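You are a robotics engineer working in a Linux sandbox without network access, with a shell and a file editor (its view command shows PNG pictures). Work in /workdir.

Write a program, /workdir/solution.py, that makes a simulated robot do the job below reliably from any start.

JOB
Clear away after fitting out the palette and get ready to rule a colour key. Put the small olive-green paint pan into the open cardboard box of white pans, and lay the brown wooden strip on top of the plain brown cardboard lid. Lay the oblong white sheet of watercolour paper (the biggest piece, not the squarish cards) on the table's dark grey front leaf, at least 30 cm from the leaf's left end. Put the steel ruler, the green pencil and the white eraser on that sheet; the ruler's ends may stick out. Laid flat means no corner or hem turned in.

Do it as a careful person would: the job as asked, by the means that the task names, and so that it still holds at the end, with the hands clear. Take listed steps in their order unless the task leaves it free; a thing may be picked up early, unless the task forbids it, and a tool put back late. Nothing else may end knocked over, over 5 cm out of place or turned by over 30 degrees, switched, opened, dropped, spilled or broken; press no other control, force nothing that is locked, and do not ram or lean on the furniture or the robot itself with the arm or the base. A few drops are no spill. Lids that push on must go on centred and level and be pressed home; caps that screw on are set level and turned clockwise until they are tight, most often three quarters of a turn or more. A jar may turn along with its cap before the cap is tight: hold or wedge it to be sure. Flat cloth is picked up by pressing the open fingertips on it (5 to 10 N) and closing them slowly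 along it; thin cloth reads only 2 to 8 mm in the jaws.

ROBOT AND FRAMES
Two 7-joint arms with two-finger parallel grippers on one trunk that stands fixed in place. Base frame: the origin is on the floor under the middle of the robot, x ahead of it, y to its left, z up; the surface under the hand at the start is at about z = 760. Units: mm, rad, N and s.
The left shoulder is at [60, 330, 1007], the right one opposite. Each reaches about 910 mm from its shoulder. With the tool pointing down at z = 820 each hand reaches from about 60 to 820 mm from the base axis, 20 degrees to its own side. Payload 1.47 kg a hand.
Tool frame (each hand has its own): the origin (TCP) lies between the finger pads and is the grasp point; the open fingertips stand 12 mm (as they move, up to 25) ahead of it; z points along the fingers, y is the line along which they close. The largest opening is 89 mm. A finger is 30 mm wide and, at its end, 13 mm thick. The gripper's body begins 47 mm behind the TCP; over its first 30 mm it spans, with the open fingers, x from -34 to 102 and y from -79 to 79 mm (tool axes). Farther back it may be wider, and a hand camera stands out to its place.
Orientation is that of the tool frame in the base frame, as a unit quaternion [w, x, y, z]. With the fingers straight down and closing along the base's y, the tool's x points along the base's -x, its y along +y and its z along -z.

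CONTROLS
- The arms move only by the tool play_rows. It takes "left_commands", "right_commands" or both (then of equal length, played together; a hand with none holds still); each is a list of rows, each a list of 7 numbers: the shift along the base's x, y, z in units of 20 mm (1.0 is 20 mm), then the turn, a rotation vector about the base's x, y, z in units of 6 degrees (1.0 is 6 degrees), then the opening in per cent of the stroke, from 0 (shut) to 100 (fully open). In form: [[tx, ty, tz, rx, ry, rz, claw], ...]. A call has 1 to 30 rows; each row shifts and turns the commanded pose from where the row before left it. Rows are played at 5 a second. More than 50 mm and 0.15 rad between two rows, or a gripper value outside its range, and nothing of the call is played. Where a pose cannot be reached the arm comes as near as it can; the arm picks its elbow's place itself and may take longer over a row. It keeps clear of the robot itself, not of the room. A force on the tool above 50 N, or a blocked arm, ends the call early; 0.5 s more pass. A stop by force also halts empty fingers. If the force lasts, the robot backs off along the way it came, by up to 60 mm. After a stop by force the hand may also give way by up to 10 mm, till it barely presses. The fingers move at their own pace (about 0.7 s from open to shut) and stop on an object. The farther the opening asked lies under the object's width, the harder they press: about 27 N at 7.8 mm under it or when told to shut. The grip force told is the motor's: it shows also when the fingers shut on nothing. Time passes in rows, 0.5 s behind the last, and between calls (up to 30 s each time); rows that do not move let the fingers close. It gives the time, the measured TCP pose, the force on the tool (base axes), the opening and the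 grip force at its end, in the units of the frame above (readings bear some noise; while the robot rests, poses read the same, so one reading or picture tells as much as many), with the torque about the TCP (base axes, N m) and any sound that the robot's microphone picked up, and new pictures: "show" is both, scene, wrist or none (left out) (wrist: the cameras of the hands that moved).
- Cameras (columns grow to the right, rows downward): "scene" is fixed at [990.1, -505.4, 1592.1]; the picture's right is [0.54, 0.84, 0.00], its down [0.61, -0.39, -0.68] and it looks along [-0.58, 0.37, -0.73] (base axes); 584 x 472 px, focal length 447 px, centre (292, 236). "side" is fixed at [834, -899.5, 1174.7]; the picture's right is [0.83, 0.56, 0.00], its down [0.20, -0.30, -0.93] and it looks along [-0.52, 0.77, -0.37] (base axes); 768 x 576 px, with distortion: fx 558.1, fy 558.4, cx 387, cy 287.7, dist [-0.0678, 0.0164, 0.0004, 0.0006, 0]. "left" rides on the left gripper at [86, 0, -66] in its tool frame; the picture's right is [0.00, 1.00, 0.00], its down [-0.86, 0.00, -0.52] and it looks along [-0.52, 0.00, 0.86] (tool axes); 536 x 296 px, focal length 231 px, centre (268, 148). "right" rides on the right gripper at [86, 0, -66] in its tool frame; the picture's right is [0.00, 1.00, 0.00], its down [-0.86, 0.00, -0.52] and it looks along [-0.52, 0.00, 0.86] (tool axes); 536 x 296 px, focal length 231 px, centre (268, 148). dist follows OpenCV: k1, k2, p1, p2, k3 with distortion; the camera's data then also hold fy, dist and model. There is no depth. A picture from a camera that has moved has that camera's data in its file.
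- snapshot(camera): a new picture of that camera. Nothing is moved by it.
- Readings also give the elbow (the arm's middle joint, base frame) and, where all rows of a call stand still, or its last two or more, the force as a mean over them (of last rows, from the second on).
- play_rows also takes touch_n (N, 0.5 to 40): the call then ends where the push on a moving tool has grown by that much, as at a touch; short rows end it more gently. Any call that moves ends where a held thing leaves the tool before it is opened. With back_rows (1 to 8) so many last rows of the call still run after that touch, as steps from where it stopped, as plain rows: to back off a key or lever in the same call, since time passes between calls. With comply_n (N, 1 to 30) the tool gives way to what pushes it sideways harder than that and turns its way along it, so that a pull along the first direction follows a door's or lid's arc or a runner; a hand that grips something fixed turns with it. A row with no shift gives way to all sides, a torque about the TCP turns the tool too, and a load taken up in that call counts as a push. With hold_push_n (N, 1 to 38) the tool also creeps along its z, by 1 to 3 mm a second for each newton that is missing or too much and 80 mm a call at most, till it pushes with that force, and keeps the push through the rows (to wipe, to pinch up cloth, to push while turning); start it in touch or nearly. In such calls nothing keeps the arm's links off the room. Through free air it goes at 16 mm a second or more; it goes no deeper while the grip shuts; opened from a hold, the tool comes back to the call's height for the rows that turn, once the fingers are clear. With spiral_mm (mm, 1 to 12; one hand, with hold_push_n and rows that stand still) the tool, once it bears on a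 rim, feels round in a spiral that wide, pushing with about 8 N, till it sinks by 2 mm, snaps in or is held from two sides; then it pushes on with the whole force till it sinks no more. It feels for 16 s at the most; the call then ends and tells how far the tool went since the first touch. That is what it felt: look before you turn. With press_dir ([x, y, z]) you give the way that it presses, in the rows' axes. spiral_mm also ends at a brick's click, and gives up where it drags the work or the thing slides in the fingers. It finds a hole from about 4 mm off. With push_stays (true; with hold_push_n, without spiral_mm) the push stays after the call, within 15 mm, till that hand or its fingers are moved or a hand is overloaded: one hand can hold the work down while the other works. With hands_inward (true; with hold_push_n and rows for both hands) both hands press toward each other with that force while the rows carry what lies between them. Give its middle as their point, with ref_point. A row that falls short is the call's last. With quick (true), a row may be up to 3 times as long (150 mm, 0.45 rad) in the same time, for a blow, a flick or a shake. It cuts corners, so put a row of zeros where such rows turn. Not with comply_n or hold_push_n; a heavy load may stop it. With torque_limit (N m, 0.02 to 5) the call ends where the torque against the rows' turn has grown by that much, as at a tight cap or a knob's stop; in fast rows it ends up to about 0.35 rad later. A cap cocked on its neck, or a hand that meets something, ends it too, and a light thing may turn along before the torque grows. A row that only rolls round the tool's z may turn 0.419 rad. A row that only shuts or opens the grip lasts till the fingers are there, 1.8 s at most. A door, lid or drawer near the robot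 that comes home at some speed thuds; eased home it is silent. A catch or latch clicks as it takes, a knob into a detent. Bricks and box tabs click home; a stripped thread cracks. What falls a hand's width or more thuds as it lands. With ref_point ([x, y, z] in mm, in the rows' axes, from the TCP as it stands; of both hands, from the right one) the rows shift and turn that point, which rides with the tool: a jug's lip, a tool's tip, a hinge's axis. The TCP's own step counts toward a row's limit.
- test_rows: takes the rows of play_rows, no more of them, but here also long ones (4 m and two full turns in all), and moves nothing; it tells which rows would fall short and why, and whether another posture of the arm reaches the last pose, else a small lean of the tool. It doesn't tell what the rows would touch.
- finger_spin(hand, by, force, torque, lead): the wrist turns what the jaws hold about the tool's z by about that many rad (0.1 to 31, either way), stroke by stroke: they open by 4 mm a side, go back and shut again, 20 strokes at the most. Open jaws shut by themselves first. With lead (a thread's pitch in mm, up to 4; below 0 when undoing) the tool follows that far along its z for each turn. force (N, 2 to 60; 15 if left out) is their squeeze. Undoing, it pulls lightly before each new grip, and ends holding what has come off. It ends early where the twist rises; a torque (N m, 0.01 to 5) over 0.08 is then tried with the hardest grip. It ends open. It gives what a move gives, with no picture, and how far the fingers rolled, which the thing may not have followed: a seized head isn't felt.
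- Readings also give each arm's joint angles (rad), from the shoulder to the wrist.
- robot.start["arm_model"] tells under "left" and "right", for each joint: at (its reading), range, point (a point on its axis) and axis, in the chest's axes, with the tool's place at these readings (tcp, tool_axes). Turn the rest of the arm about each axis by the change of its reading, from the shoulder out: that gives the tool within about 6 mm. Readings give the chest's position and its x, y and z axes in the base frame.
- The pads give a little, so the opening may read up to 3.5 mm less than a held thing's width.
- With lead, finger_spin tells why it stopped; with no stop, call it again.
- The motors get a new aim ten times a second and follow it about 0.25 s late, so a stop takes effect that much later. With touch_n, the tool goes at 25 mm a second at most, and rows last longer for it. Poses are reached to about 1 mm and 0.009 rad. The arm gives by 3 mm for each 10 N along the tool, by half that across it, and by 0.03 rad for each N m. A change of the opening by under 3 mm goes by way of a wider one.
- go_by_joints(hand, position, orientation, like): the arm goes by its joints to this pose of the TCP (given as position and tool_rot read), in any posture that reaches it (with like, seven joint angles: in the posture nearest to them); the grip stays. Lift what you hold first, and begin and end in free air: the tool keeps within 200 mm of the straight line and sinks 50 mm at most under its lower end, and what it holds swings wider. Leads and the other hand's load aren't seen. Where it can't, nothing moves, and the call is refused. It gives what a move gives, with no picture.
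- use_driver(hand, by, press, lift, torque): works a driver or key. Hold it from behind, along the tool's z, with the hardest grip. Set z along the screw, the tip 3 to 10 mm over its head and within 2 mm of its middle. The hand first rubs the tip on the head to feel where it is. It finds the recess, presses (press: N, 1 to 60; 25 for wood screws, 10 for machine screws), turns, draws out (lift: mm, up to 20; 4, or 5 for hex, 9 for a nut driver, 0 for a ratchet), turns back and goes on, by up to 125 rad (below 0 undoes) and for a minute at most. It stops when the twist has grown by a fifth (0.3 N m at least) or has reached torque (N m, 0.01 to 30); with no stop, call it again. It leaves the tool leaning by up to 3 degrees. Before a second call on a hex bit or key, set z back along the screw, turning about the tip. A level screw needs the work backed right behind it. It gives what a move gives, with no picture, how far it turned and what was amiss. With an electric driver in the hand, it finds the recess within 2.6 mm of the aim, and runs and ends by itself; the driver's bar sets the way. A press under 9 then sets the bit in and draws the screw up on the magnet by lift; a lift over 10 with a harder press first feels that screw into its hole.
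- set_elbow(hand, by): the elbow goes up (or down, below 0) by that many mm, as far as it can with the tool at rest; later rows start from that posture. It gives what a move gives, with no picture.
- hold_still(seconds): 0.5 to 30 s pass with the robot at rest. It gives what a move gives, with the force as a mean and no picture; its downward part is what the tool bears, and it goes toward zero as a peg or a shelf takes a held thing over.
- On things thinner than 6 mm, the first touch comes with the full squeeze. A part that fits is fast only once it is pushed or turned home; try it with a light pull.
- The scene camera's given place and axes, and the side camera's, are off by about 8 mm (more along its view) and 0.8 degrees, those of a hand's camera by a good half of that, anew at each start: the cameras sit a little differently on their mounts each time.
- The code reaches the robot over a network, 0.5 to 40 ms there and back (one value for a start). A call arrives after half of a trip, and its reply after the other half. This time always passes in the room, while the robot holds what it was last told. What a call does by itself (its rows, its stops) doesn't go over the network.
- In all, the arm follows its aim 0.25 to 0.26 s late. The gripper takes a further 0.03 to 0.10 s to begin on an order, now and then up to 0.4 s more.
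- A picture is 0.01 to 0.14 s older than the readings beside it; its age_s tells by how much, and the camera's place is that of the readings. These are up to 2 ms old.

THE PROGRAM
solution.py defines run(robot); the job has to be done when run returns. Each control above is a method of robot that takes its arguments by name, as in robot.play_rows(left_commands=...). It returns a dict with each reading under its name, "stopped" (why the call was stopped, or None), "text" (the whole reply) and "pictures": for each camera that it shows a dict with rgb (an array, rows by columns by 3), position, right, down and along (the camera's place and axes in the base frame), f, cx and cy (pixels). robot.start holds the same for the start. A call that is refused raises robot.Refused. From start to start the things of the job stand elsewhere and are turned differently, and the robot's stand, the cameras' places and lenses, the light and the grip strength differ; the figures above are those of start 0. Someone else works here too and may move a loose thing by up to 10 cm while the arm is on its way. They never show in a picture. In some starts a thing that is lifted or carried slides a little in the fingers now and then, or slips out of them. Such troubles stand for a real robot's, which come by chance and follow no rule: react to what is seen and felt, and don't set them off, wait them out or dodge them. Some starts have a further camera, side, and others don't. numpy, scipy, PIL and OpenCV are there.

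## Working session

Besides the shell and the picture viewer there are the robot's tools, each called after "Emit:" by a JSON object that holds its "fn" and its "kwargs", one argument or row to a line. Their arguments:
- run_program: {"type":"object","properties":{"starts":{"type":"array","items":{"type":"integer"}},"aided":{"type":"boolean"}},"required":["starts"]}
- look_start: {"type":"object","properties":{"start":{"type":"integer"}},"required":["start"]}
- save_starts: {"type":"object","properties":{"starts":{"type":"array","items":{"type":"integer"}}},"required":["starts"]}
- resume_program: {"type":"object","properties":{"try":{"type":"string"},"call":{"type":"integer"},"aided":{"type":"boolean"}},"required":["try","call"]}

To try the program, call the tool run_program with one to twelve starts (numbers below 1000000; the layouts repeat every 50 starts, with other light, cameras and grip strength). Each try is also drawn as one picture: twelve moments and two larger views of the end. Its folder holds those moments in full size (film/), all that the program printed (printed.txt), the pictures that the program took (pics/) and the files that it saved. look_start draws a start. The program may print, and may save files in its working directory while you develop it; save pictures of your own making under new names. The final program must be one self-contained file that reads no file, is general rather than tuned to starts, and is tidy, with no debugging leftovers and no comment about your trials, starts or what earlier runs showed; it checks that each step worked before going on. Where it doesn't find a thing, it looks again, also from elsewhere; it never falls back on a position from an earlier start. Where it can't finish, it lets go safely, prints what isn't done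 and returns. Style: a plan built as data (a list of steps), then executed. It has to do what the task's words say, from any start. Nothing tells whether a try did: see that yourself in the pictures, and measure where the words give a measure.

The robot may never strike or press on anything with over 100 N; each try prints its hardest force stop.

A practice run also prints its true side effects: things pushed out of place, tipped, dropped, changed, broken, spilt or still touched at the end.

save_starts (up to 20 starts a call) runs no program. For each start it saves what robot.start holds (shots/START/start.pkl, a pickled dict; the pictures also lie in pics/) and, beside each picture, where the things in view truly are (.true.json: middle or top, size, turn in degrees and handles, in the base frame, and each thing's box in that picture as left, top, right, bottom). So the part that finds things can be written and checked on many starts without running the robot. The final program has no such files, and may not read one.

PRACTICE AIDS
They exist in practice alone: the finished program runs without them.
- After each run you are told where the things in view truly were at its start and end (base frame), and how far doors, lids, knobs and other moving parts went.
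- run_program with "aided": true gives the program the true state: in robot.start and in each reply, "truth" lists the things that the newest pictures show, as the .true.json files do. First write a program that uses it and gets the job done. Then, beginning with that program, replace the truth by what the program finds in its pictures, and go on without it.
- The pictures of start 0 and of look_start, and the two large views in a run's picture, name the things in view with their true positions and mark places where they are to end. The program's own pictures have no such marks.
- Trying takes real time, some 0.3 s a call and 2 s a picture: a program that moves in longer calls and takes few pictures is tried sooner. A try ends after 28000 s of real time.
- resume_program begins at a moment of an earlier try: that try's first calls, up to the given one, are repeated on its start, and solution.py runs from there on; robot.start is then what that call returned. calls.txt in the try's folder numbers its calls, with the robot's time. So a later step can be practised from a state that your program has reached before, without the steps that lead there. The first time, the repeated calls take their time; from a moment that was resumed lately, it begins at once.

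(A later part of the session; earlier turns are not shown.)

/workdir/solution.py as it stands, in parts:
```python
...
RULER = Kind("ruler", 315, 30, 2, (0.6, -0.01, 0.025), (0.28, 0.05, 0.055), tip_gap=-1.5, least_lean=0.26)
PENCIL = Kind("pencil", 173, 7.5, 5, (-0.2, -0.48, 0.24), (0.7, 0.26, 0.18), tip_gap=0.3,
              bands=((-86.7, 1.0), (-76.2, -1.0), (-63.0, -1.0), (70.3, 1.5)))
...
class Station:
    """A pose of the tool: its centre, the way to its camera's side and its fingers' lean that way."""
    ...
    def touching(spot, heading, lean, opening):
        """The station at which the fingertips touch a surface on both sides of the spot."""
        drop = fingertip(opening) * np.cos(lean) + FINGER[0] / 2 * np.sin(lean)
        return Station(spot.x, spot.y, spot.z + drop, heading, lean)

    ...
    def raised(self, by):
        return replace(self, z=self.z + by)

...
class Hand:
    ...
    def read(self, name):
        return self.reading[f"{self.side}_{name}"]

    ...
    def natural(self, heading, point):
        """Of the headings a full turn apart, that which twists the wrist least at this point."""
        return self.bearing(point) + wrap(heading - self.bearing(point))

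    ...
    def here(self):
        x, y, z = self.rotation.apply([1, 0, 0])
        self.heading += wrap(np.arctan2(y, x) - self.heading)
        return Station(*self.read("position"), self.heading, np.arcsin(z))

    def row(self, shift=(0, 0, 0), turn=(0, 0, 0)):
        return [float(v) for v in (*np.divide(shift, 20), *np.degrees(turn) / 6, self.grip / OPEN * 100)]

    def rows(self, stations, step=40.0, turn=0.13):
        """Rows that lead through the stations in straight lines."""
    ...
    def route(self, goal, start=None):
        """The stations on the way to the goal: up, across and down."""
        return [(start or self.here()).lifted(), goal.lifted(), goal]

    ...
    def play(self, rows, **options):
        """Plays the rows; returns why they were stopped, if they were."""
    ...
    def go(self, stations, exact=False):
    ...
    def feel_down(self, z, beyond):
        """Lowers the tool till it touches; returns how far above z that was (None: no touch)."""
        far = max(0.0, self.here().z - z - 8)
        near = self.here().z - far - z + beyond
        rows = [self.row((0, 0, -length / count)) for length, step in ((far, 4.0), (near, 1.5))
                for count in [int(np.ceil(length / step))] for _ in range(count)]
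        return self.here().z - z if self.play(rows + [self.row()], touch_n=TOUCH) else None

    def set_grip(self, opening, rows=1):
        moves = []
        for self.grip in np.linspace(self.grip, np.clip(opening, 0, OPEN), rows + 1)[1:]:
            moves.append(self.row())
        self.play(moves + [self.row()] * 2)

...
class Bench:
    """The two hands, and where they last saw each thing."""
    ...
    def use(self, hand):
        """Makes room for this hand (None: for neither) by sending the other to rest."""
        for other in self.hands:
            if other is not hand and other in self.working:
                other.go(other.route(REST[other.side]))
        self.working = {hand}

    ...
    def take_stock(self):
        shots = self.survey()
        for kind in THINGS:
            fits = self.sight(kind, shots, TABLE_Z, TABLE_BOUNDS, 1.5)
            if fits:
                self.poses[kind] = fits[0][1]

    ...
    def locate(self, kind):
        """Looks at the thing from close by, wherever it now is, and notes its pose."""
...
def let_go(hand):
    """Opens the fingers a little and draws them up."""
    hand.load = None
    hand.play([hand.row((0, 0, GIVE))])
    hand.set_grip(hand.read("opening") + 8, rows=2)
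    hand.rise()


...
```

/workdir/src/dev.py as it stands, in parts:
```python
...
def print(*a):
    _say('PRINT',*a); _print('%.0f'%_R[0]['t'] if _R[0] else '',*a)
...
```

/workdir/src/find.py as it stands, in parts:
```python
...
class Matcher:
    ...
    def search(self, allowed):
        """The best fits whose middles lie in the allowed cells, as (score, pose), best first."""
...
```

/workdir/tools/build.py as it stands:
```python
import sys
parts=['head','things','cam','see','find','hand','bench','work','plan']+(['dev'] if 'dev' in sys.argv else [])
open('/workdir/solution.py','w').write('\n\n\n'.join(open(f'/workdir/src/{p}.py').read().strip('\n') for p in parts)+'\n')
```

View /workdir/runs/011_start3/film.png

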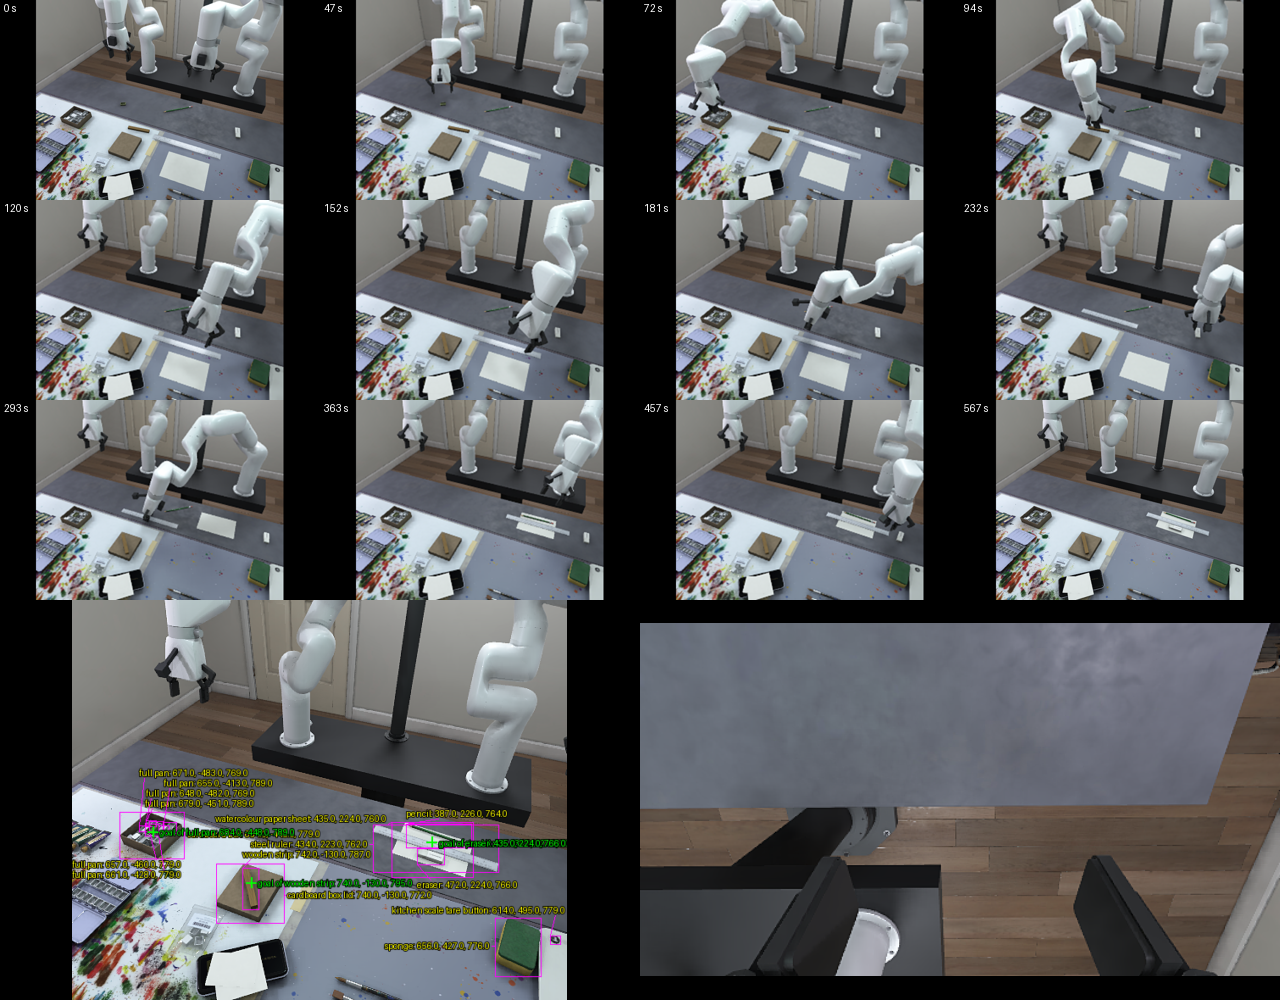

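```bash
cd /workdir && sed 's/{.touch_n.: 3.0}/T/; s/stopped in row.*force on the tool.*//' runs/011_start3/log.txt | awk '$1>308' | grep -v 'play l [34] \|outline sheet\|outline pencil' | cut -c1-140 | head -100; echo; grep -A9 'transfer pencil' runs/011_start0/log.txt | grep -v 'play l 3 \|outline' | sed 's/{.touch_n.: 3.0}/T/; s/stopped in row.*force on the tool.*//' | cut -c1-120
```

```text
leaf (442.0 -81.7 90.0° z760) 1.8s
sight box of pans #9 4.2s 0.45(684.8 -447.9 88.5° z760) 0.23(685.0 -448.3 166.7° z760)
sight cardboard lid #9 1.3s 0.72(740.3 -130.3 0.0° z760) 0.57(740.6 -130.0 4.0° z760)
sight sheet #9 3.0s 0.81(746.3 150.4 92.0° z760) 0.52(752.3 560.9 90.7° z760)
sight ruler #9 3.3s 0.62(632.9 117.2 91.5° z760) 0.43(633.2 89.9 91.6° z760)
sight wooden strip #9 1.5s 0.76(627.6 -121.6 98.3° z760) 0.76(627.4 -121.6 98.3° z760)
sight pencil #9 1.5s 0.67(409.9 10.1 308.2° z760) 0.67(410.1 10.2 308.1° z760)
sight eraser #9 1.8s 0.86(463.1 328.9 8.4° z760) 0.49(759.6 -383.5 54.3° z760)
sight olive pan #9 1.3s 0.66(489.8 -289.6 120.3° z760) 0.66(489.8 -289.6 120.3° z760)
 312.1 sight sheet #52 0.4s 0.63(443.5 226.0 89.9° z760) 0.59(442.7 226.0 92.4° z760)
 314.2 sight ruler #53 0.5s 0.65(442.6 224.1 89.8° z760) 0.37(441.7 260.2 89.7° z760)
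 314.2   outline ruler #53 n 64 0.68
 316.3 sight sheet #54 0.4s 0.64(443.5 226.0 89.9° z760) 0.24(443.7 248.0 89.5° z760)
 318.9 sight pencil #55 0.3s 0.65(410.5 10.2 308.2° z760) 0.65(410.4 10.1 308.2° z760)
 318.9 transfer pencil left open 22 off -0 [410.5 10.2 785.3 h-52 l0] [401.5 226.1 785.8 h-90 l0] (401.5 226.1 89.9° z760) 0.1s
 321.3     play l 7  [410.4 9.4 812.0 h-52 l0] o21.6/22 ff0 fz1.1 
 326.7     play l 16 T [409.9 10.0 785.4 h-51 l0] o21.6/22 ff0 fz0.8 
 326.7   touch 0.1
 327.4     play l 1  [410.0 10.1 786.3 h-51 l0] o21.6/22 ff0 fz-0.8 
 329.9     play l 6  [410.0 10.1 786.2 h-51 l0] o6.7/0 ff27 fz0.1 
 333.1     play l 13  [401.6 226.4 837.6 h-90 l-0] o0.1/0 ff22 fz0.5 
 333.8     play l 1  [401.8 226.2 837.6 h-90 l-0] o0.1/0 ff23 fz-0.7 stopped in row 1 (left hand): the held thing left the tool; the command
 336.6     play l 2  [401.7 226.2 837.6 h-90 l-0] o8.1/8 ff0 fz0.8 
 336.6 PRINT pencil on the sheet: the pencil is not in the fingers
 339.2 sight sheet #57 0.4s 0.64(443.8 226.0 89.9° z760) 0.24(470.4 227.2 90.6° z760)
 341.8 sight pencil #58 0.1s
 343.9 sight pencil #59 0.2s 0.21(404.7 220.9 270.5° z760)
 346.5 sight pencil #60 0.3s 0.81(404.5 218.2 270.6° z760) 0.81(404.5 218.4 270.6° z760)
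 346.5 transfer pencil left open 16 off -0 [404.5 218.2 785.5 h-89 l0] [401.8 226.1 786.0 h-90 l0] (401.8 226.1 89.9° z760) 0.0s
 349.2     play l 9  [404.5 218.2 811.5 h-90 l0] o15.5/16 ff0 fz1.1 
 353.5     play l 16 T [405.5 218.1 786.3 h-89 l0] o15.5/16 ff0 fz0.6 
 353.5   touch 0.8
 354.2     play l 1  [405.2 217.9 787.4 h-89 l0] o15.5/16 ff0 fz-0.1 
 356.6     play l 6  [406.3 217.5 790.6 h-89 l0] o0.0/0 ff22 fz6.8 
 357.3     play l 1  [405.9 217.5 790.7 h-89 l0] o0.0/0 ff22 fz3.5 
 359.9 PRINT pencil on the sheet: the fingers missed the pencil
 362.5 sight sheet #62 0.4s 0.64(443.5 226.0 89.7° z760) 0.25(473.2 226.6 91.6° z760)
 362.5 sight pencil #62 0.2s 0.82(406.8 218.1 270.9° z760) 0.38(407.0 218.1 271.2° z760)
 362.5 transfer pencil left open 14 off -0 [406.8 218.1 785.5 h-89 l0] [401.5 226.2 786.0 h-90 l0] (401.5 226.2 89.7° z760) 0.0s
 365.9     play l 11  [406.4 218.7 812.1 h-89 l0] o13.7/14 ff0 fz-0.6 
 371.3     play l 16 T [407.3 217.4 786.3 h-89 l-0] o13.7/14 ff0 fz0.8 
 371.3   touch 0.8
 372.0     play l 1  [406.9 218.5 787.5 h-89 l-0] o13.7/14 ff0 fz0.3 
 373.7     play l 6  [407.1 217.7 787.4 h-89 l-0] o6.8/0 ff22 fz-0.5 
 375.3     play l 5  [401.1 226.6 836.9 h-90 l0] o0.0/0 ff1 fz0.5 
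 376.0     play l 1  [401.1 226.5 836.8 h-90 l0] o0.0/0 ff0 fz0.0 stopped in row 1 (left hand): the held thing left the tool; the commanded 
 378.5     play l 2  [401.1 226.5 836.8 h-90 l0] o8.0/8 ff0 fz-0.3 
 378.5 PRINT pencil on the sheet: the pencil is not in the fingers
 381.0 sight sheet #64 0.3s 0.47(442.5 226.0 91.1° z760) 0.46(442.1 226.7 90.8° z760)
 381.0 sight pencil #64 0.2s 0.84(388.2 228.5 265.1° z760) 0.84(388.2 228.5 265.1° z760)
 384.0 sight pencil #65 0.2s 0.81(387.8 228.1 265.1° z760) 0.35(387.9 228.2 265.4° z760)
 384.0 transfer pencil left open 22 off -0 [387.8 228.1 785.3 h-95 l0] [400.5 225.2 785.8 h-89 l0] (400.5 225.2 91.1° z760) 0.0s
 386.2     play l 7  [387.9 227.7 812.5 h-95 l-0] o21.9/22 ff0 fz0.3 
 389.2     play l 16 T [387.6 227.7 786.5 h-95 l-0] o22.0/22 ff0 fz0.1 
 389.2   touch 1.2
 390.0     play l 1  [387.1 228.7 787.4 h-95 l-0] o21.3/22 ff0 fz-0.6 
 391.9     play l 6  [389.7 227.1 790.9 h-95 l-0] o0.3/0 ff22 fz5.4 
 392.7     play l 1  [389.2 227.5 790.4 h-95 l-0] o0.3/0 ff22 fz6.1 
 396.0 PRINT pencil on the sheet: the fingers missed the pencil
 398.3 sight sheet #67 0.3s 0.40(437.4 223.8 87.2° z760) 0.40(437.5 223.8 87.0° z760)
 400.5 sight pencil #68 0.2s 0.81(383.9 228.3 265.3° z760) 0.36(384.0 228.2 265.4° z760)
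 400.5 transfer pencil left open 22 off -0 [383.9 228.3 785.3 h-95 l0] [395.5 225.9 785.8 h-93 l0] (395.5 225.9 87.2° z760) 0.0s
 402.7     play l 7  [383.7 228.5 812.4 h-95 l-0] o20.9/22 ff0 fz0.3 
 405.8     play l 16 T [384.3 228.3 786.4 h-95 l-0] o20.9/22 ff0 fz0.8 
 405.8   touch 1.1
 406.6     play l 1  [384.4 228.4 787.3 h-95 l-0] o20.9/22 ff0 fz-0.2 
 409.1     play l 6  [385.9 228.0 790.4 h-95 l-0] o0.0/0 ff22 fz6.5 
 409.8     play l 1  [385.9 228.0 790.5 h-95 l-0] o0.0/0 ff22 fz4.4 
 412.9 PRINT pencil on the sheet: the fingers missed the pencil
 415.3 sight sheet #70 0.4s 0.46(435.4 223.9 87.8° z760) 0.46(435.4 223.8 87.8° z760)
 417.5 sight pencil #71 0.3s 0.81(385.8 227.6 264.5° z760) 0.36(385.6 227.8 263.9° z760)
 417.5 transfer pencil left open 22 off -0 [385.8 227.6 785.3 h-96 l0] [393.4 225.5 785.8 h-92 l0] (393.4 225.5 87.8° z760) 0.1s
 419.9     play l 7  [386.4 227.6 812.4 h-95 l0] o21.8/22 ff0 fz0.1 
 425.2     play l 16 T [386.6 227.6 786.2 h-96 l-0] o21.8/22 ff0 fz0.4 
 425.2   touch 0.9
 425.9     play l 1  [386.7 227.8 787.1 h-96 l-0] o21.8/22 ff0 fz-0.4 
 433.0     play l 6  [386.7 227.7 787.2 h-96 l-0] o7.2/0 ff4 fz1.0 
 433.8     play l 1  [386.5 227.7 788.4 h-96 l-0] o6.8/0 ff3 fz0.4 
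 436.4 PRINT pencil on the sheet: the fingers missed the pencil
 438.7 sight sheet #73 0.5s 0.51(435.0 224.9 87.1° z760) 0.25(437.2 251.5 84.9° z760)
 438.7 sight pencil #73 0.2s 0.83(387.9 227.7 263.9° z760) 0.83(387.9 227.8 263.9° z760)
 438.7 sight sheet #73 0.3s 0.52(435.0 225.2 87.0° z760) 0.22(446.5 228.3 77.6° z760)
 442.2 sight eraser #74 0.1s 0.86(443.3 458.1 0.6° z760) 0.86(443.3 458.4 180.7° z760)
 442.2   outline eraser #74 n 64 0.86
 442.2 transfer eraser left open 36 off 0 [443.3 458.1 784.5 h1 l0] [472.9 223.2 785.0 h-93 l0] (472.9 223.2 87.0° z760) 0.0s
 444.9     play l 10  [442.3 457.6 817.6 h1 l0] o35.7/36 ff0 fz-0.1 
 446.1   outline eraser #75 n 64 0.77
 449.5     play l 18 T [443.5 457.4 784.7 h1 l0] o35.3/36 ff0 fz0.5 
 449.5   touch 0.2
 450.2     play l 1  [443.4 457.5 788.1 h1 l0] o35.6/36 ff0 fz-1.5 
 452.3     play l 6  [443.5 457.6 788.2 h1 l-0] o22.0/14 ff27 fz-0.2 
 454.8     play l 21  [453.8 369.9 836.5 h-34 l0] o14.3/14 ff0 fz0.6 stopped in row 10 (left hand): the held thing left the tool; the comman
 455.5     play l 1  [453.2 371.5 837.1 h-34 l0] o14.3/14 ff0 fz-1.1 
 457.8     play l 2  [453.3 371.2 837.0 h-34 l0] o22.0/22 ff0 fz-0.1 
 457.8 PRINT eraser on the sheet: the eraser is not in the fingers
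 459.5 sight sheet #76 0.4s 0.49(434.6 224.8 87.1° z760) 0.49(434.8 225.0 87.2° z760)
 462.5 sight eraser #77 0.1s 0.86(447.0 432.2 171.0° z760) 0.86(447.0 432.2 170.8° z760)
 462.5   outline eraser #77 n 64 0.85
 462.5 transfer eraser left open 36 off 0 [447.0 432.2 784.5 h-9 l0] [472.5 222.8 785.0 h-93 l0] (472.5 222.8 87.1° z760) 0.0s
 465.1     play l 9  [447.3 431.7 818.2 h-9 l-0] o35.6/36 ff0 fz0.1 

 162.1 transfer pencil left open 22 off 0 [391.0 415.5 785.3 h76 l0] [391.3 419.2 785.3 h-0 l0] (391.3 419.2 180.0° z760
 168.0     play l 21  [389.1 415.9 815.3 h76 l0] o21.3/22 ff0 fz-0.3 
 173.2     play l 16 T [390.8 415.6 785.4 h76 l-0] o21.3/22 ff0 fz-0.2 
 173.2   touch 0.1
 174.0     play l 1  [390.6 414.9 786.5 h76 l-0] o21.3/22 ff0 fz-0.5 
 180.8     play l 6  [390.7 415.6 786.3 h76 l-0] o6.2/0 ff4 fz0.8 
 181.5     play l 1  [391.0 415.6 787.3 h76 l-0] o6.2/0 ff4 fz-0.8 
--
 200.9 transfer pencil left open 22 off 0 [387.8 416.3 785.3 h76 l0] [391.3 419.2 785.3 h-0 l0] (391.3 419.2 180.0° z760
 206.8     play l 21  [386.8 419.6 810.9 h76 l-0] o21.6/22 ff0 fz0.3 
 212.2     play l 16 T [387.7 415.5 785.5 h76 l0] o21.6/22 ff0 fz1.8 
 212.2   touch 0.2
 212.9     play l 1  [387.6 415.8 786.8 h76 l0] o21.6/22 ff0 fz-0.1 
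 215.1     play l 6  [387.9 415.8 787.8 h76 l0] o6.5/0 ff26 fz1.0 
 219.2     play l 18  [389.8 419.5 834.9 h-0 l0] o6.5/0 ff27 fz0.2 
--
 324.4 transfer pencil left open 22 off 0 [390.8 418.7 785.3 h0 l0] [347.4 196.6 785.8 h-90 l0] (347.4 196.6 89.5° z760)
 327.6     play l 12  [388.2 419.2 813.8 h0 l-0] o21.5/22 ff0 fz0.6 
 332.9     play l 16 T [391.2 419.7 785.3 h0 l0] o21.5/22 ff0 fz-0.6 
 332.9   touch 0.0
 333.6     play l 1  [391.1 419.5 786.3 h0 l0] o21.5/22 ff0 fz0.1 
 340.7     play l 6  [390.4 418.5 786.6 h0 l0] o7.2/0 ff4 fz1.4 
 341.4     play l 1  [390.4 418.4 786.8 h0 l0] o7.2/0 ff4 fz0.9 
--
 349.5 transfer pencil left open 22 off 0 [390.1 419.0 785.3 h1 l0] [346.7 196.9 785.8 h-90 l0] (346.7 196.9 89.5° z760)
 353.4     play l 15  [392.3 417.6 811.2 h0 l0] o21.5/22 ff0 fz-0.2 
 358.8     play l 16 T [389.5 418.7 785.3 h1 l-0] o21.5/22 ff0 fz1.0 
 358.8   touch 0.0
 359.5     play l 1  [389.3 418.9 786.3 h1 l-0] o21.5/22 ff0 fz0.3 
 361.6     play l 6  [389.4 418.8 786.5 h1 l-0] o6.3/0 ff27 fz-0.6 
 366.1     play l 20  [347.3 196.4 836.9 h-91 l0] o6.3/0 ff26 fz0.1 
```

```bash
cd /workdir && cat > exp/g1.py <<'EOF'
def trial(bench,kind,lean,dz,mode,squeeze):
    hand=bench.hands[0]; pose=bench.poses[kind]; opening=kind.width+14
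    pick=min((Station.touching(pose,hand.natural(pose.angle+f,pose.xy),lean,opening) for f in(0,np.pi)),key=hand.strain)
    hand.grip=opening; bench.latest=None; hand.load=None
    hand.go(hand.route(pick.raised(12)))
    hand.go([pick.raised(12)])
    hi=hand.feel_down(pick.z,6); z0=hand.here().z
    hand.play([hand.row((0,0,dz))]); t0=hand.reading['t']
    if mode=='slow': hand.set_grip(squeeze,rows=4)
    elif mode=='one': hand.set_grip(squeeze,rows=1)
    elif mode=='two':
        hand.set_grip(kind.width+4,rows=2); hand.set_grip(squeeze,rows=1)
    elif mode=='push':
        hand.grip=max(0,squeeze); hand.play([hand.row()]*4,hold_push_n=5,press_dir=[0,0,-1])
    s='%s lean%2.0f dz%4.1f %4s sq%2.0f | hi%4.1f t%.1f o%.1f ff%2.0f rise%4.1f fz%4.1f'%(kind.name,np.degrees(lean),dz,mode,squeeze,hi or 0,hand.reading['t']-t0,hand.read('opening'),hand.read('finger_force'),hand.here().z-z0,hand.read('contact_force')[2])
    st=hand.play(hand.rows([pick.raised(25)],12)+[hand.row()]*2); s+=' | up o%.1f ff%2.0f'%(hand.read('opening'),hand.read('finger_force')); ok=hand.read('opening')>kind.width-3
    if ok:
        a=pick.raised(25); b=replace(a,x=a.x+40,heading=a.heading+0.25)
        st=hand.play(hand.rows([b,a,b,a],25,0.1)+[hand.row()]*2); s+=' | shake o%.1f'%hand.read('opening'); ok=hand.read('opening')>kind.width-3
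    if ok:
        hi=hand.feel_down(z0,6); s+=' down%4.1f'%(hi if hi is not None else -9)
    let_go(hand)
    _RES.append(s+(' OK' if ok else ' FAIL'))
    if not ok or len(_RES)%3==0: bench.locate(kind)
_RES=[]
def run(robot):
    bench=Bench(robot)
    try:
        bench.take_stock()
        for kind,trials in TRIALS:
            bench.locate(kind); bench.use(bench.hands[0])
            for t in trials: trial(bench,kind,np.radians(t[0]),*t[1:])
    finally:
        open('res.txt','w').write('\n'.join(_RES)+'\n'); open('log.txt','w').write('\n'.join(_LOG)+'\n')
TRIALS=[(PENCIL,[(l,dz,m,0) for l in(0,8,15,25) for dz,m in((0.5,'slow'),(-0.5,'slow'),(0.5,'one'),(-0.5,'one'))]),
        (RULER,[(l,dz,m,22) for l in(15,25,35) for dz,m in((-0.5,'slow'),(-2,'slow'),(-0.5,'one'),(0,'push'))])]
EOF
python3 tools/build.py dev && cat exp/g1.py >> solution.py
```

```text
(no output)
```

Emit:
{"fn": "run_program", "kwargs": {
  "starts": [4,5,9,19]
}}

```text
start 4: the program ran to its end; ended at 649 s after 338 calls; force stops 0; side effects: none; picture: runs/012_start4/film.png
truly, at the start (base frame, mm): full pan middle [522.0, -160.0, 765.0], turned -172.0 degrees; cardboard box middle [675.0, -419.0, 779.0], turned 3.0 degrees; wooden strip middle [620.0, -159.0, 767.0], turned -3.0 degrees; cardboard box lid middle [670.0, -55.0, 772.0], turned -146.0 degrees; watercolour paper sheet middle [695.0, 200.0, 760.0]; table front leaf top [391.0, -150.0, 760.0], turned -90.0 degrees; steel ruler middle [539.0, 369.0, 761.0], turned 1.0 degrees; pencil middle [469.0, 7.0, 764.0], turned 50.0 degrees; eraser middle [326.0, 326.0, 766.0], turned 15.0 degrees; half pan middle [642.0, -403.0, 789.0], turned 88.0 degrees; full pan middle [637.0, -390.0, 779.0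], turned 4.0 degrees; full pan middle [646.0, -423.0, 789.0], turned 96.0 degrees; full pan middle [640.0, -386.0, 769.0], turned 8.0 degrees; full pan middle [658.0, -403.0, 779.0], turned 4.0 degrees; full pan middle [663.0, -385.0, 769.0], turned 6.0 degrees; half pan middle [658.0, -442.0, 789.0], turned 5.0 degrees
truly, at the end (base frame, mm): full pan middle [522.0, -160.0, 765.0], turned -172.0 degrees; cardboard box middle [675.0, -419.0, 779.0], turned 3.0 degrees; wooden strip middle [620.0, -159.0, 767.0], turned -3.0 degrees; cardboard box lid middle [670.0, -55.0, 772.0], turned -146.0 degrees; watercolour paper sheet middle [695.0, 200.0, 760.0]; table front leaf top [391.0, -150.0, 760.0], turned -90.0 degrees; steel ruler middle [536.0, 367.0, 761.0], turned 1.0 degrees; pencil middle [439.0, 86.0, 763.0], turned 51.0 degrees; eraser middle [326.0, 326.0, 766.0], turned 15.0 degrees; sponge middle [606.0, 477.0, 776.0]; kitchen scale tare button middle [564.0, 545.0, 779.0], slid to -0.0 (shut 0.0, open 2.0); kitchen scale middle [650.0, 600.0, 769.0], turned -90.0 degrees; round brush middle [795.0, 268.0, 764.0], turned -88.0 degrees; flat brush middle [831.0, 274.0, 764.0], turned -92.0 degrees; fine brush middle [861.0, 278.0, 763.0], turned -86.0 degrees; full pan middle [646.0, -423.0, 789.0], turned 96.0 degrees
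truly, parts that move: kitchen scale tare button slides from 0 (shut) to 2 (open) mm: -0 at the start, -0 to -0 on the way, -0 at the end; paper tin lid turns from 0 (shut) to 150 (open) degrees: -0 at the start, -0 to -0 on the way, -0 at the end

start 5: the program ran to its end; ended at 603 s after 332 calls; force stops 0; side effects: none; picture: runs/012_start5/film.png
truly, at the start (base frame, mm): full pan middle [487.0, -346.0, 765.0], turned -17.0 degrees; cardboard box middle [647.0, -286.0, 779.0], turned -112.0 degrees; wooden strip middle [633.0, -144.0, 767.0], turned -99.0 degrees; cardboard box lid middle [740.0, -80.0, 772.0], turned -90.0 degrees; watercolour paper sheet middle [745.0, 200.0, 760.0]; table front leaf top [441.0, -150.0, 760.0], turned -90.0 degrees; steel ruler middle [601.0, 377.0, 761.0], turned 11.0 degrees; pencil middle [457.0, 67.0, 764.0], turned 22.0 degrees; eraser middle [324.0, 57.0, 766.0], turned 103.0 degrees; full pan middle [613.0, -258.0, 789.0], turned -20.0 degrees; half pan middle [600.0, -282.0, 779.0], turned -21.0 degrees; full pan middle [610.0, -259.0, 779.0], turned -21.0 degrees; half pan middle [595.0, -301.0, 779.0], turned -21.0 degrees; full pan middle [607.0, -302.0, 789.0], turned -19.0 degrees; half pan middle [634.0, -259.0, 789.0], turned -109.0 degrees; full pan middle [625.0, -241.0, 769.0], turned -111.0 degrees
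truly, at the end (base frame, mm): full pan middle [487.0, -346.0, 765.0], turned -17.0 degrees; cardboard box middle [647.0, -286.0, 779.0], turned -112.0 degrees; wooden strip middle [633.0, -144.0, 767.0], turned -99.0 degrees; cardboard box lid middle [740.0, -80.0, 772.0], turned -90.0 degrees; watercolour paper sheet middle [745.0, 200.0, 760.0]; table front leaf top [441.0, -150.0, 760.0], turned -90.0 degrees; steel ruler middle [643.0, 371.0, 761.0], turned 26.0 degrees; pencil middle [459.0, 66.0, 763.0], turned 22.0 degrees; eraser middle [324.0, 57.0, 766.0], turned 103.0 degrees; sponge middle [656.0, 477.0, 776.0]; kitchen scale tare button middle [614.0, 545.0, 779.0], slid to -0.0 (shut 0.0, open 2.0); kitchen scale middle [700.0, 600.0, 769.0], turned -90.0 degrees; round brush middle [845.0, 269.0, 764.0], turned -88.0 degrees; flat brush middle [881.0, 275.0, 764.0], turned -92.0 degrees; fine brush middle [911.0, 278.0, 763.0], turned -86.0 degrees; half pan middle [595.0, -301.0, 779.0], turned -21.0 degrees
truly, parts that move: kitchen scale tare button slides from 0 (shut) to 2 (open) mm: -0 at the start, -0 to -0 on the way, -0 at the end

start 9: the program ran to its end; ended at 617 s after 330 calls; force stops 0; side effects: none; picture: runs/012_start9/film.png
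truly, at the start (base frame, mm): full pan middle [447.0, -499.0, 765.0], turned -89.0 degrees; cardboard box middle [708.0, -333.0, 779.0], turned 66.0 degrees; wooden strip middle [684.0, -197.0, 767.0], turned 46.0 degrees; cardboard box lid middle [731.0, -55.0, 772.0], turned -110.0 degrees; watercolour paper sheet middle [745.0, 200.0, 760.0]; table front leaf top [441.0, -150.0, 760.0], turned -90.0 degrees; steel ruler middle [618.0, 213.0, 761.0], turned -74.0 degrees; pencil middle [477.0, 11.0, 764.0], turned -166.0 degrees; eraser middle [369.0, 282.0, 766.0], turned 13.0 degrees; full pan middle [664.0, -354.0, 779.0], turned 66.0 degrees; half pan middle [677.0, -355.0, 789.0], turned 149.0 degrees; full pan middle [662.0, -350.0, 769.0], turned 70.0 degrees; full pan middle [671.0, -329.0, 769.0], turned 68.0 degrees; full pan middle [681.0, -309.0, 769.0], turned 67.0 degrees; full pan middle [690.0, -287.0, 769.0], turned 67.0 degrees; full pan middle [694.0, -324.0, 779.0], turned 66.0 degrees
truly, at the end (base frame, mm): full pan middle [447.0, -499.0, 765.0], turned -89.0 degrees; cardboard box middle [708.0, -333.0, 779.0], turned 66.0 degrees; wooden strip middle [684.0, -197.0, 767.0], turned 46.0 degrees; cardboard box lid middle [731.0, -55.0, 772.0], turned -110.0 degrees; watercolour paper sheet middle [745.0, 200.0, 760.0]; table front leaf top [441.0, -150.0, 760.0], turned -90.0 degrees; steel ruler middle [609.0, 214.0, 761.0], turned -74.0 degrees; pencil middle [482.0, -6.0, 763.0], turned -165.0 degrees; eraser middle [369.0, 282.0, 766.0], turned 13.0 degrees; round brush middle [845.0, 268.0, 764.0], turned -88.0 degrees; sponge middle [656.0, 477.0, 776.0]; flat brush middle [881.0, 274.0, 764.0], turned -92.0 degrees; fine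 brush middle [911.0, 278.0, 763.0], turned -86.0 degrees; kitchen scale tare button middle [614.0, 545.0, 779.0], slid to -0.0 (shut 0.0, open 2.0); paper tin lid middle [901.0, -7.0, 781.0], turned to -0.0 degrees (shut 0.0, open 150.0); paper tin middle [901.0, -6.0, 770.0], turned -53.0 degrees
truly, parts that move: kitchen scale tare button slides from 0 (shut) to 2 (open) mm: -0 at the start, -0 to -0 on the way, -0 at the end; paper tin lid turns from 0 (shut) to 150 (open) degrees: -0 at the start, -0 to -0 on the way, -0 at the end

start 19: the program ran to its end; ended at 634 s after 335 calls; force stops 0; side effects: none; picture: runs/012_start19/film.png
truly, at the start (base frame, mm): full pan middle [496.0, -380.0, 765.0], turned 11.0 degrees; cardboard box middle [682.0, -355.0, 779.0], turned -66.0 degrees; wooden strip middle [725.0, -240.0, 767.0], turned 161.0 degrees; cardboard box lid middle [740.0, -130.0, 772.0], turned -90.0 degrees; watercolour paper sheet middle [745.0, 150.0, 760.0]; table front leaf top [441.0, -200.0, 760.0], turned -90.0 degrees; steel ruler middle [610.0, 150.0, 761.0], turned -90.0 degrees; pencil middle [509.0, 311.0, 764.0], turned -89.0 degrees; eraser middle [399.0, 19.0, 766.0], turned -39.0 degrees
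truly, at the end (base frame, mm): full pan middle [496.0, -380.0, 765.0], turned 11.0 degrees; cardboard box middle [682.0, -355.0, 779.0], turned -66.0 degrees; wooden strip middle [725.0, -240.0, 767.0], turned 161.0 degrees; cardboard box lid middle [740.0, -130.0, 772.0], turned -90.0 degrees; watercolour paper sheet middle [712.0, 135.0, 760.0]; table front leaf top [441.0, -200.0, 760.0], turned -90.0 degrees; steel ruler middle [694.0, 151.0, 762.0], turned -64.0 degrees; pencil middle [466.0, 285.0, 763.0], turned -64.0 degrees; eraser middle [399.0, 19.0, 766.0], turned -39.0 degrees; round brush middle [845.0, 219.0, 764.0], turned -88.0 degrees; flat brush middle [881.0, 225.0, 764.0], turned -92.0 degrees; fine brush middle [911.0, 228.0, 763.0], turned -86.0 degrees; sponge middle [656.0, 427.0, 776.0]; paper tin lid middle [901.0, -57.0, 781.0], turned to -0.0 degrees (shut 0.0, open 150.0); paper tin middle [901.0, -56.0, 770.0], turned -53.0 degrees; square watercolour card middle [918.0, -52.0, 783.0]
truly, parts that move: kitchen scale tare button slides from 0 (shut) to 2 (open) mm: -0 at the start, -0 to -0 on the way, -0 at the end; paper tin lid turns from 0 (shut) to 150 (open) degrees: -0 at the start, -0 to -0 on the way, -0 at the end
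```

```bash
cd /workdir && cat > tools/res.py <<'EOF'
import sys,glob,re
F=[open(f).read().strip().split('\n') for f in sorted(glob.glob(f'/workdir/runs/{sys.argv[1]}_*/res.txt'))]
for L in zip(*F):
    o=[]
    for l in L:
        m=re.search(r't([\d.]+) o([\d.]+) ff ?(\d+) rise *([-\d.]+) fz *([-\d.]+)',l)
        o.append('%s t%2.0f o%4s f%2s r%4s z%2.0f'%('ok ' if l.endswith('OK') else 'SHK' if 'shake' in l else 'UP ',float(m[1]),m[2],m[3],m[4],float(m[5])))
    print(L[0].split('|')[0],'|',' | '.join(o))
EOF
python3 tools/res.py 012
```

```text
pencil lean 0 dz 0.5 slow sq 0  | UP  t 2 o 0.0 f20 r 0.0 z-0 | UP  t 2 o 0.0 f21 r 0.0 z-0 | ok  t 2 o 6.5 f28 r 0.9 z-0 | ok  t 3 o 6.3 f28 r 0.8 z-0
pencil lean 0 dz-0.5 slow sq 0  | ok  t 7 o 7.7 f 6 r-0.4 z 2 | ok  t 7 o 7.5 f 7 r-0.2 z-1 | ok  t 2 o 7.8 f28 r-0.2 z 1 | ok  t 2 o 7.6 f18 r-0.3 z 0
pencil lean 0 dz 0.5  one sq 0  | ok  t 2 o 7.6 f28 r 0.0 z 0 | ok  t 2 o 7.8 f28 r 0.0 z-0 | UP  t 1 o 6.7 f28 r 1.5 z 4 | ok  t 1 o 7.7 f28 r 0.0 z-1
pencil lean 0 dz-0.5  one sq 0  | ok  t 1 o 7.7 f28 r-0.4 z 1 | ok  t 2 o 7.7 f28 r 0.0 z 1 | ok  t 2 o 7.8 f28 r-0.3 z 2 | ok  t 1 o 7.4 f28 r-0.2 z 3
pencil lean 8 dz 0.5 slow sq 0  | ok  t 7 o 6.7 f 5 r 0.1 z 0 | ok  t 2 o 7.5 f27 r-0.1 z 0 | ok  t 2 o 6.8 f28 r 0.4 z 2 | ok  t 7 o 6.3 f 4 r 0.0 z-0
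pencil lean 8 dz-0.5 slow sq 0  | ok  t 7 o 6.4 f 5 r-0.3 z-0 | ok  t 2 o 6.9 f28 r 0.1 z 0 | ok  t 2 o 7.0 f28 r 0.0 z 2 | ok  t 7 o 6.5 f 8 r-0.3 z 0
pencil lean 8 dz 0.5  one sq 0  | ok  t 2 o 6.6 f28 r 0.0 z-0 | ok  t 2 o 6.3 f28 r 0.0 z 1 | ok  t 2 o 6.5 f27 r-0.1 z 0 | ok  t 2 o 6.9 f28 r 0.8 z 1
pencil lean 8 dz-0.5  one sq 0  | ok  t 1 o 6.8 f28 r-0.1 z 2 | ok  t 2 o 6.8 f28 r-0.1 z 2 | ok  t 1 o 6.7 f27 r 0.0 z 0 | ok  t 1 o 6.7 f28 r 0.8 z 2
pencil lean15 dz 0.5 slow sq 0  | ok  t 2 o 6.6 f20 r 2.1 z 3 | ok  t 2 o 7.0 f27 r 0.9 z-0 | ok  t 2 o 7.7 f28 r 0.0 z-0 | UP  t 7 o 7.6 f 4 r 0.0 z 0
pencil lean15 dz-0.5 slow sq 0  | ok  t 7 o 7.6 f 7 r-0.3 z 3 | ok  t 7 o 7.4 f 4 r-0.1 z-0 | ok  t 7 o 7.7 f 4 r-0.4 z 3 | ok  t 7 o 7.5 f 7 r-0.3 z 0
pencil lean15 dz 0.5  one sq 0  | ok  t 1 o 6.9 f27 r 2.2 z 3 | ok  t 1 o 7.7 f28 r 0.0 z 0 | ok  t 1 o 7.6 f28 r 0.1 z 0 | ok  t 1 o 7.4 f28 r 0.0 z-1
pencil lean15 dz-0.5  one sq 0  | SHK t 1 o 7.6 f28 r-0.2 z 0 | ok  t 1 o 7.6 f28 r-0.3 z 2 | ok  t 1 o 7.7 f28 r-0.4 z 3 | UP  t 1 o 7.5 f28 r-0.4 z 3
pencil lean25 dz 0.5 slow sq 0  | ok  t 7 o 7.5 f 5 r 0.1 z 1 | ok  t 7 o 7.6 f 6 r 0.1 z 0 | ok  t 2 o 7.7 f28 r 0.2 z-0 | ok  t 7 o 7.8 f 5 r 0.9 z-0
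pencil lean25 dz-0.5 slow sq 0  | ok  t 7 o 7.1 f 5 r-0.2 z 0 | ok  t 7 o 7.3 f 4 r-0.1 z 3 | ok  t 7 o 7.7 f 5 r 0.0 z 0 | ok  t 2 o 7.6 f28 r 0.0 z-0
pencil lean25 dz 0.5  one sq 0  | SHK t 1 o 6.7 f28 r 2.6 z 3 | ok  t 1 o 7.6 f27 r 0.0 z-0 | ok  t 1 o 7.5 f28 r 0.1 z 0 | ok  t 1 o 7.6 f28 r 0.0 z 0
pencil lean25 dz-0.5  one sq 0  | ok  t 1 o 7.5 f28 r-0.5 z 4 | ok  t 2 o 7.6 f28 r-0.3 z 3 | ok  t 2 o 7.6 f28 r-0.1 z 0 | ok  t 1 o 7.7 f28 r 0.1 z 1
ruler lean15 dz-0.5 slow sq22  | ok  t 2 o30.1 f24 r 1.1 z 4 | ok  t 2 o29.9 f20 r 1.5 z 3 | ok  t 3 o30.0 f25 r 1.4 z 4 | ok  t 2 o30.0 f27 r 1.2 z 2
ruler lean15 dz-2.0 slow sq22  | SHK t 2 o29.9 f26 r 1.2 z 5 | ok  t 3 o30.1 f20 r 1.2 z 6 | SHK t 2 o29.8 f25 r 1.0 z 6 | ok  t 3 o30.0 f26 r 1.3 z 5
ruler lean15 dz-0.5  one sq22  | SHK t 1 o30.2 f22 r 1.5 z 4 | ok  t 2 o29.9 f19 r 1.4 z 4 | UP  t 1 o30.0 f22 r 1.6 z 3 | ok  t 2 o29.9 f27 r 1.1 z 5
ruler lean15 dz 0.0 push sq22  | ok  t 2 o30.0 f22 r 1.3 z 6 | ok  t 2 o30.1 f20 r 1.2 z 4 | SHK t 2 o30.1 f22 r 1.3 z 5 | ok  t 2 o29.8 f28 r 1.6 z 5
ruler lean25 dz-0.5 slow sq22  | SHK t 2 o30.1 f23 r 0.6 z 2 | ok  t 3 o29.9 f20 r 1.3 z 6 | ok  t 2 o29.9 f26 r 1.2 z 4 | UP  t 2 o29.9 f26 r 1.4 z 2
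ruler lean25 dz-2.0 slow sq22  | ok  t 2 o29.9 f23 r 0.9 z 5 | ok  t 2 o29.9 f20 r 1.0 z 6 | ok  t 2 o30.0 f26 r 1.0 z 4 | ok  t 2 o30.3 f27 r 1.0 z 6
ruler lean25 dz-0.5  one sq22  | SHK t 1 o29.7 f22 r 1.3 z 2 | ok  t 1 o30.0 f22 r 1.3 z 6 | ok  t 1 o30.3 f22 r 1.2 z 4 | ok  t 1 o30.1 f28 r 1.1 z 5
ruler lean25 dz 0.0 push sq22  | ok  t 2 o29.6 f22 r 1.2 z 4 | ok  t 2 o30.1 f20 r 1.0 z 4 | UP  t 2 o30.1 f22 r 1.7 z 6 | ok  t 2 o30.0 f27 r 1.2 z 4
ruler lean35 dz-0.5 slow sq22  | UP  t 7 o30.2 f26 r 1.0 z 4 | ok  t 2 o30.1 f20 r 1.0 z 3 | ok  t 2 o30.0 f27 r 0.9 z 5 | ok  t 2 o29.6 f26 r 0.7 z 2
ruler lean35 dz-2.0 slow sq22  | ok  t 7 o30.1 f25 r 0.7 z 4 | ok  t 2 o30.1 f21 r 0.8 z 8 | SHK t 2 o29.9 f26 r 0.9 z 6 | ok  t 2 o29.9 f27 r 1.0 z 6
ruler lean35 dz-0.5  one sq22  | ok  t 2 o30.1 f25 r 1.1 z 3 | ok  t 2 o29.8 f22 r 1.0 z 4 | ok  t 2 o29.9 f24 r 1.1 z 4 | ok  t 2 o29.9 f27 r 0.9 z 5
ruler lean35 dz 0.0 push sq22  | ok  t 2 o29.7 f22 r 0.9 z 6 | ok  t 2 o30.1 f22 r 1.0 z 4 | ok  t 2 o30.0 f25 r 1.1 z 4 | ok  t 2 o29.9 f27 r 1.0 z 4
```

```bash
cd /workdir && for s in 4 5 9 19; do echo == $s; grep -B1 -A1 'left the' runs/012_start$s/log.txt | grep -v '^--' | sed 's/stopped in //; s/(left hand): the held thing.*/LEFT/; s/{.touch_n.: 3.0}/T/' | cut -c1-110 | awk '{printf "%s%s", $0, (NR%3?" || ":"\n")}' | tr -s ' ' | sed 's/play l//g'; done; tail -32 runs/012_start5/log.txt | cut -c1-150
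```

```text
== 4
== 5
 93.3  4 [455.5 67.9 809.1 h22 l0] o0.0/0 ff21 fz0.1 || 94.1  1 [455.6 67.9 809.1 h22 l0] o0.0/0 ff21 fz0.3 row 1 LEFT || 95.6  4 [455.6 67.9 809.1 h22 l0] o7.7/8 ff0 fz1.3 
 404.2  4 [600.3 377.1 808.8 h11 l15] o29.8/22 ff25 fz-0.5 || 406.1  14 [609.1 376.5 811.1 h13 l15] o22.4/22 ff0 fz-0.1 row 7 LEFT || 406.8  1 [608.5 376.3 812.6 h13 l15] o22.4/22 ff0 fz-0.8 
 421.3  4 [612.8 375.1 810.1 h15 l15] o21.0/22 ff0 fz-0.3 || 422.1  1 [612.7 375.2 809.9 h15 l15] o22.0/22 ff0 fz-0.6 row 1 LEFT || 423.8  4 [612.6 375.2 809.8 h15 l15] o29.9/30 ff0 fz0.5 
 438.2  4 [609.9 371.4 808.8 h14 l15] o30.1/22 ff22 fz-0.2 || 440.2  14 [615.5 370.8 812.8 h16 l15] o22.0/22 ff0 fz0.4 row 8 LEFT || 441.0  1 [615.0 373.0 813.2 h16 l15] o22.0/22 ff0 fz0.0 
 514.9  4 {'hold_push_n': 5, 'press_dir': [0, 0, -1]} [642.8 365.2 789.4 h25 l25] o30.1/22 ff22 fz6. || 516.4  4 [641.4 369.9 809.4 h25 l25] o20.8/22 ff0 fz-0.2 row 4 LEFT || 517.6  1 [641.5 370.2 810.5 h25 l25] o21.4/22 ff0 fz0.5 
 552.1  5 [638.0 363.3 810.9 h25 l35] o29.9/22 ff26 fz-1.2 || 554.3  14 [653.5 363.3 812.8 h30 l35] o21.9/22 ff0 fz0.8 row 9 LEFT || 555.0  1 [652.0 365.4 813.8 h30 l35] o21.9/22 ff0 fz-0.3 
== 9
 230.2  5 [479.4 5.7 813.6 h14 l15] o0.0/0 ff20 fz0.6 || 230.9  1 [479.4 5.7 813.5 h14 l15] o0.0/0 ff21 fz-0.1 row 1 LEFT || 232.6  4 [479.4 5.7 813.5 h14 l15] o8.1/8 ff0 fz0.2 
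 287.2  5 [484.3 -3.1 813.4 h14 l15] o0.0/0 ff23 fz0.3 || 287.9  1 [484.4 -3.2 813.5 h14 l15] o0.0/0 ff23 fz0.8 row 1 LEFT || 289.6  4 [484.4 -3.0 813.3 h14 l15] o8.2/8 ff0 fz-0.2 
 414.5  14 [617.7 211.5 811.3 h-74 l15] o30.0/22 ff27 fz-0.8 || 416.8  16 T [617.9 212.7 792.3 h-74 l15] o21.9/22 ff0 fz0.9 row 9 LEFT || 416.8 touch 5.5
 470.4  4 [616.2 212.5 811.9 h-74 l25] o19.5/22 ff0 fz-0.4 || 471.2  1 [616.1 212.4 811.7 h-74 l25] o24.2/22 ff0 fz0.1 row 1 LEFT || 472.5  4 [616.1 212.4 811.7 h-74 l25] o32.3/32 ff0 fz0.3 
== 19
 294.5  5 [419.4 284.3 813.4 h-87 l15] o7.6/0 ff29 fz-0.2 || 296.8  14 [441.2 283.4 812.8 h-80 l15] o0.1/0 ff22 fz1.0 row 9 LEFT || 297.6  1 [439.9 284.4 813.9 h-80 l15] o0.1/0 ff22 fz0.3 
 362.1  14 [452.5 282.0 815.2 h-74 l25] o0.1/0 ff23 fz-0.1 || 362.8  1 [452.6 282.0 815.2 h-74 l25] o0.1/0 ff23 fz0.3 row 1 LEFT || 364.1  4 [452.6 282.0 815.2 h-74 l25] o8.4/8 ff0 fz0.2 
 419.9  4 [608.7 150.6 807.3 h-90 l15] o29.9/22 ff26 fz-0.9 || 423.4  14 [608.5 150.4 811.6 h-90 l15] o21.3/22 ff0 fz-0.2 row 14 LEFT || 424.1  1 [608.5 150.4 812.6 h-90 l15] o21.3/22 ff0 fz0.3 
 439.7  4 [648.7 148.8 810.0 h-77 l15] o30.2/22 ff22 fz-0.3 || 442.2  14 [676.1 149.8 811.0 h-65 l15] o21.2/22 ff0 fz-0.2 row 10 LEFT || 442.9  1 [676.2 150.3 812.1 h-65 l15] o21.2/22 ff0 fz-0.1 
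 477.6  4 [673.4 151.4 811.9 h-65 l25] o30.1/22 ff23 fz-0.6 || 480.6  14 [691.4 150.9 812.9 h-60 l25] o22.6/22 ff0 fz-0.1 row 13 LEFT || 481.3  1 [691.2 149.9 814.3 h-60 l25] o22.6/22 ff0 fz0.0 
 515.9  4 [676.8 150.2 809.4 h-65 l25] o29.7/22 ff22 fz-2.2 || 519.0  14 [682.7 151.4 815.5 h-64 l25] o23.0/22 ff0 fz0.8 row 14 LEFT || 519.8  1 [682.7 151.6 816.4 h-64 l25] o22.1/22 ff0 fz-1.0 
 562.3  4 [695.2 155.3 811.3 h-61 l35] o19.7/22 ff0 fz-0.5 || 563.1  1 [695.2 155.3 811.3 h-61 l35] o21.7/22 ff0 fz0.1 row 1 LEFT || 564.6  4 [695.3 155.4 811.2 h-61 l35] o29.7/30 ff0 fz-0.6 
 556.3     play l 4  [652.0 365.5 813.8 h30 l35] o30.3/30 ff0 fz-0.1 
 557.5     play l 3  [650.9 364.0 836.4 h30 l35] o30.3/30 ff0 fz0.7 
 559.6 sight ruler #22 0.8s 0.70(641.1 369.6 26.8° z760) 0.31(677.6 388.5 26.1° z760)
 559.6   outline ruler #22 n 64 0.71
 562.7     play l 9  [640.8 371.1 798.0 h27 l35] o44.3/44 ff0 fz0.6 
 563.8     play l 3  [640.7 368.7 800.3 h27 l35] o44.3/44 ff0 fz0.5 
 566.4     play l 13 {'touch_n': 3.0} [641.4 369.2 788.0 h27 l35] o44.3/44 ff0 fz0.3 stopped in row 10 (left hand): the force on the tool changed by a
 566.4   touch 0.0
 567.1     play l 1  [641.3 368.8 788.0 h27 l35] o44.2/44 ff0 fz1.8 
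 568.6     play l 3  [641.1 368.0 789.1 h27 l35] o29.9/22 ff24 fz4.4 
 570.0     play l 4  [640.5 370.5 811.1 h27 l35] o29.9/22 ff25 fz-1.0 
 573.3     play l 14  [640.9 370.1 812.2 h27 l35] o29.9/22 ff25 fz0.0 
 576.5     play l 16 {'touch_n': 3.0} [642.5 370.5 789.1 h27 l35] o29.9/22 ff25 fz0.0 stopped in row 14 (left hand): the force on the tool changed by 
 576.5   touch 1.1
 577.2     play l 1  [642.0 369.5 789.9 h27 l35] o29.9/22 ff25 fz-1.2 
 578.8     play l 4  [642.1 369.6 790.0 h27 l35] o37.6/38 ff0 fz0.0 
 580.1     play l 4  [641.5 370.2 835.4 h27 l35] o37.6/38 ff0 fz-0.7 
 582.2 sight ruler #23 1.0s 0.70(641.9 369.7 26.6° z760) 0.31(616.5 356.1 25.7° z760)
 582.2   outline ruler #23 n 64 0.70
 585.3     play l 8  [641.0 368.7 800.1 h26 l35] o44.4/44 ff0 fz-0.3 
 586.4     play l 3  [641.1 369.7 800.2 h27 l35] o44.4/44 ff0 fz0.5 
 588.9     play l 13 {'touch_n': 3.0} [641.2 370.6 788.0 h27 l35] o44.4/44 ff0 fz-0.3 stopped in row 10 (left hand): the force on the tool changed by 
 588.9   touch 0.0
 589.6     play l 1  [641.2 370.6 788.0 h27 l35] o44.4/44 ff0 fz0.8 
 591.5     play l 4 {'hold_push_n': 5, 'press_dir': [0, 0, -1]} [641.1 370.7 789.1 h27 l35] o30.0/22 ff25 fz4.3 
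 592.9     play l 4  [642.6 368.9 810.4 h27 l35] o30.0/22 ff25 fz-0.7 
 596.2     play l 14  [641.3 369.5 812.5 h27 l35] o30.0/22 ff25 fz-0.2 
 599.3     play l 16 {'touch_n': 3.0} [641.5 370.6 789.3 h27 l35] o30.0/22 ff24 fz0.6 stopped in row 13 (left hand): the force on the tool changed by 
 599.3   touch 1.3
 600.0     play l 1  [641.4 370.6 789.8 h26 l35] o30.0/22 ff24 fz-0.3 
 601.5     play l 4  [641.4 370.6 789.8 h26 l35] o38.5/38 ff0 fz0.1 
 602.8     play l 4  [641.1 370.2 836.3 h27 l35] o38.5/38 ff0 fz0.3 
```

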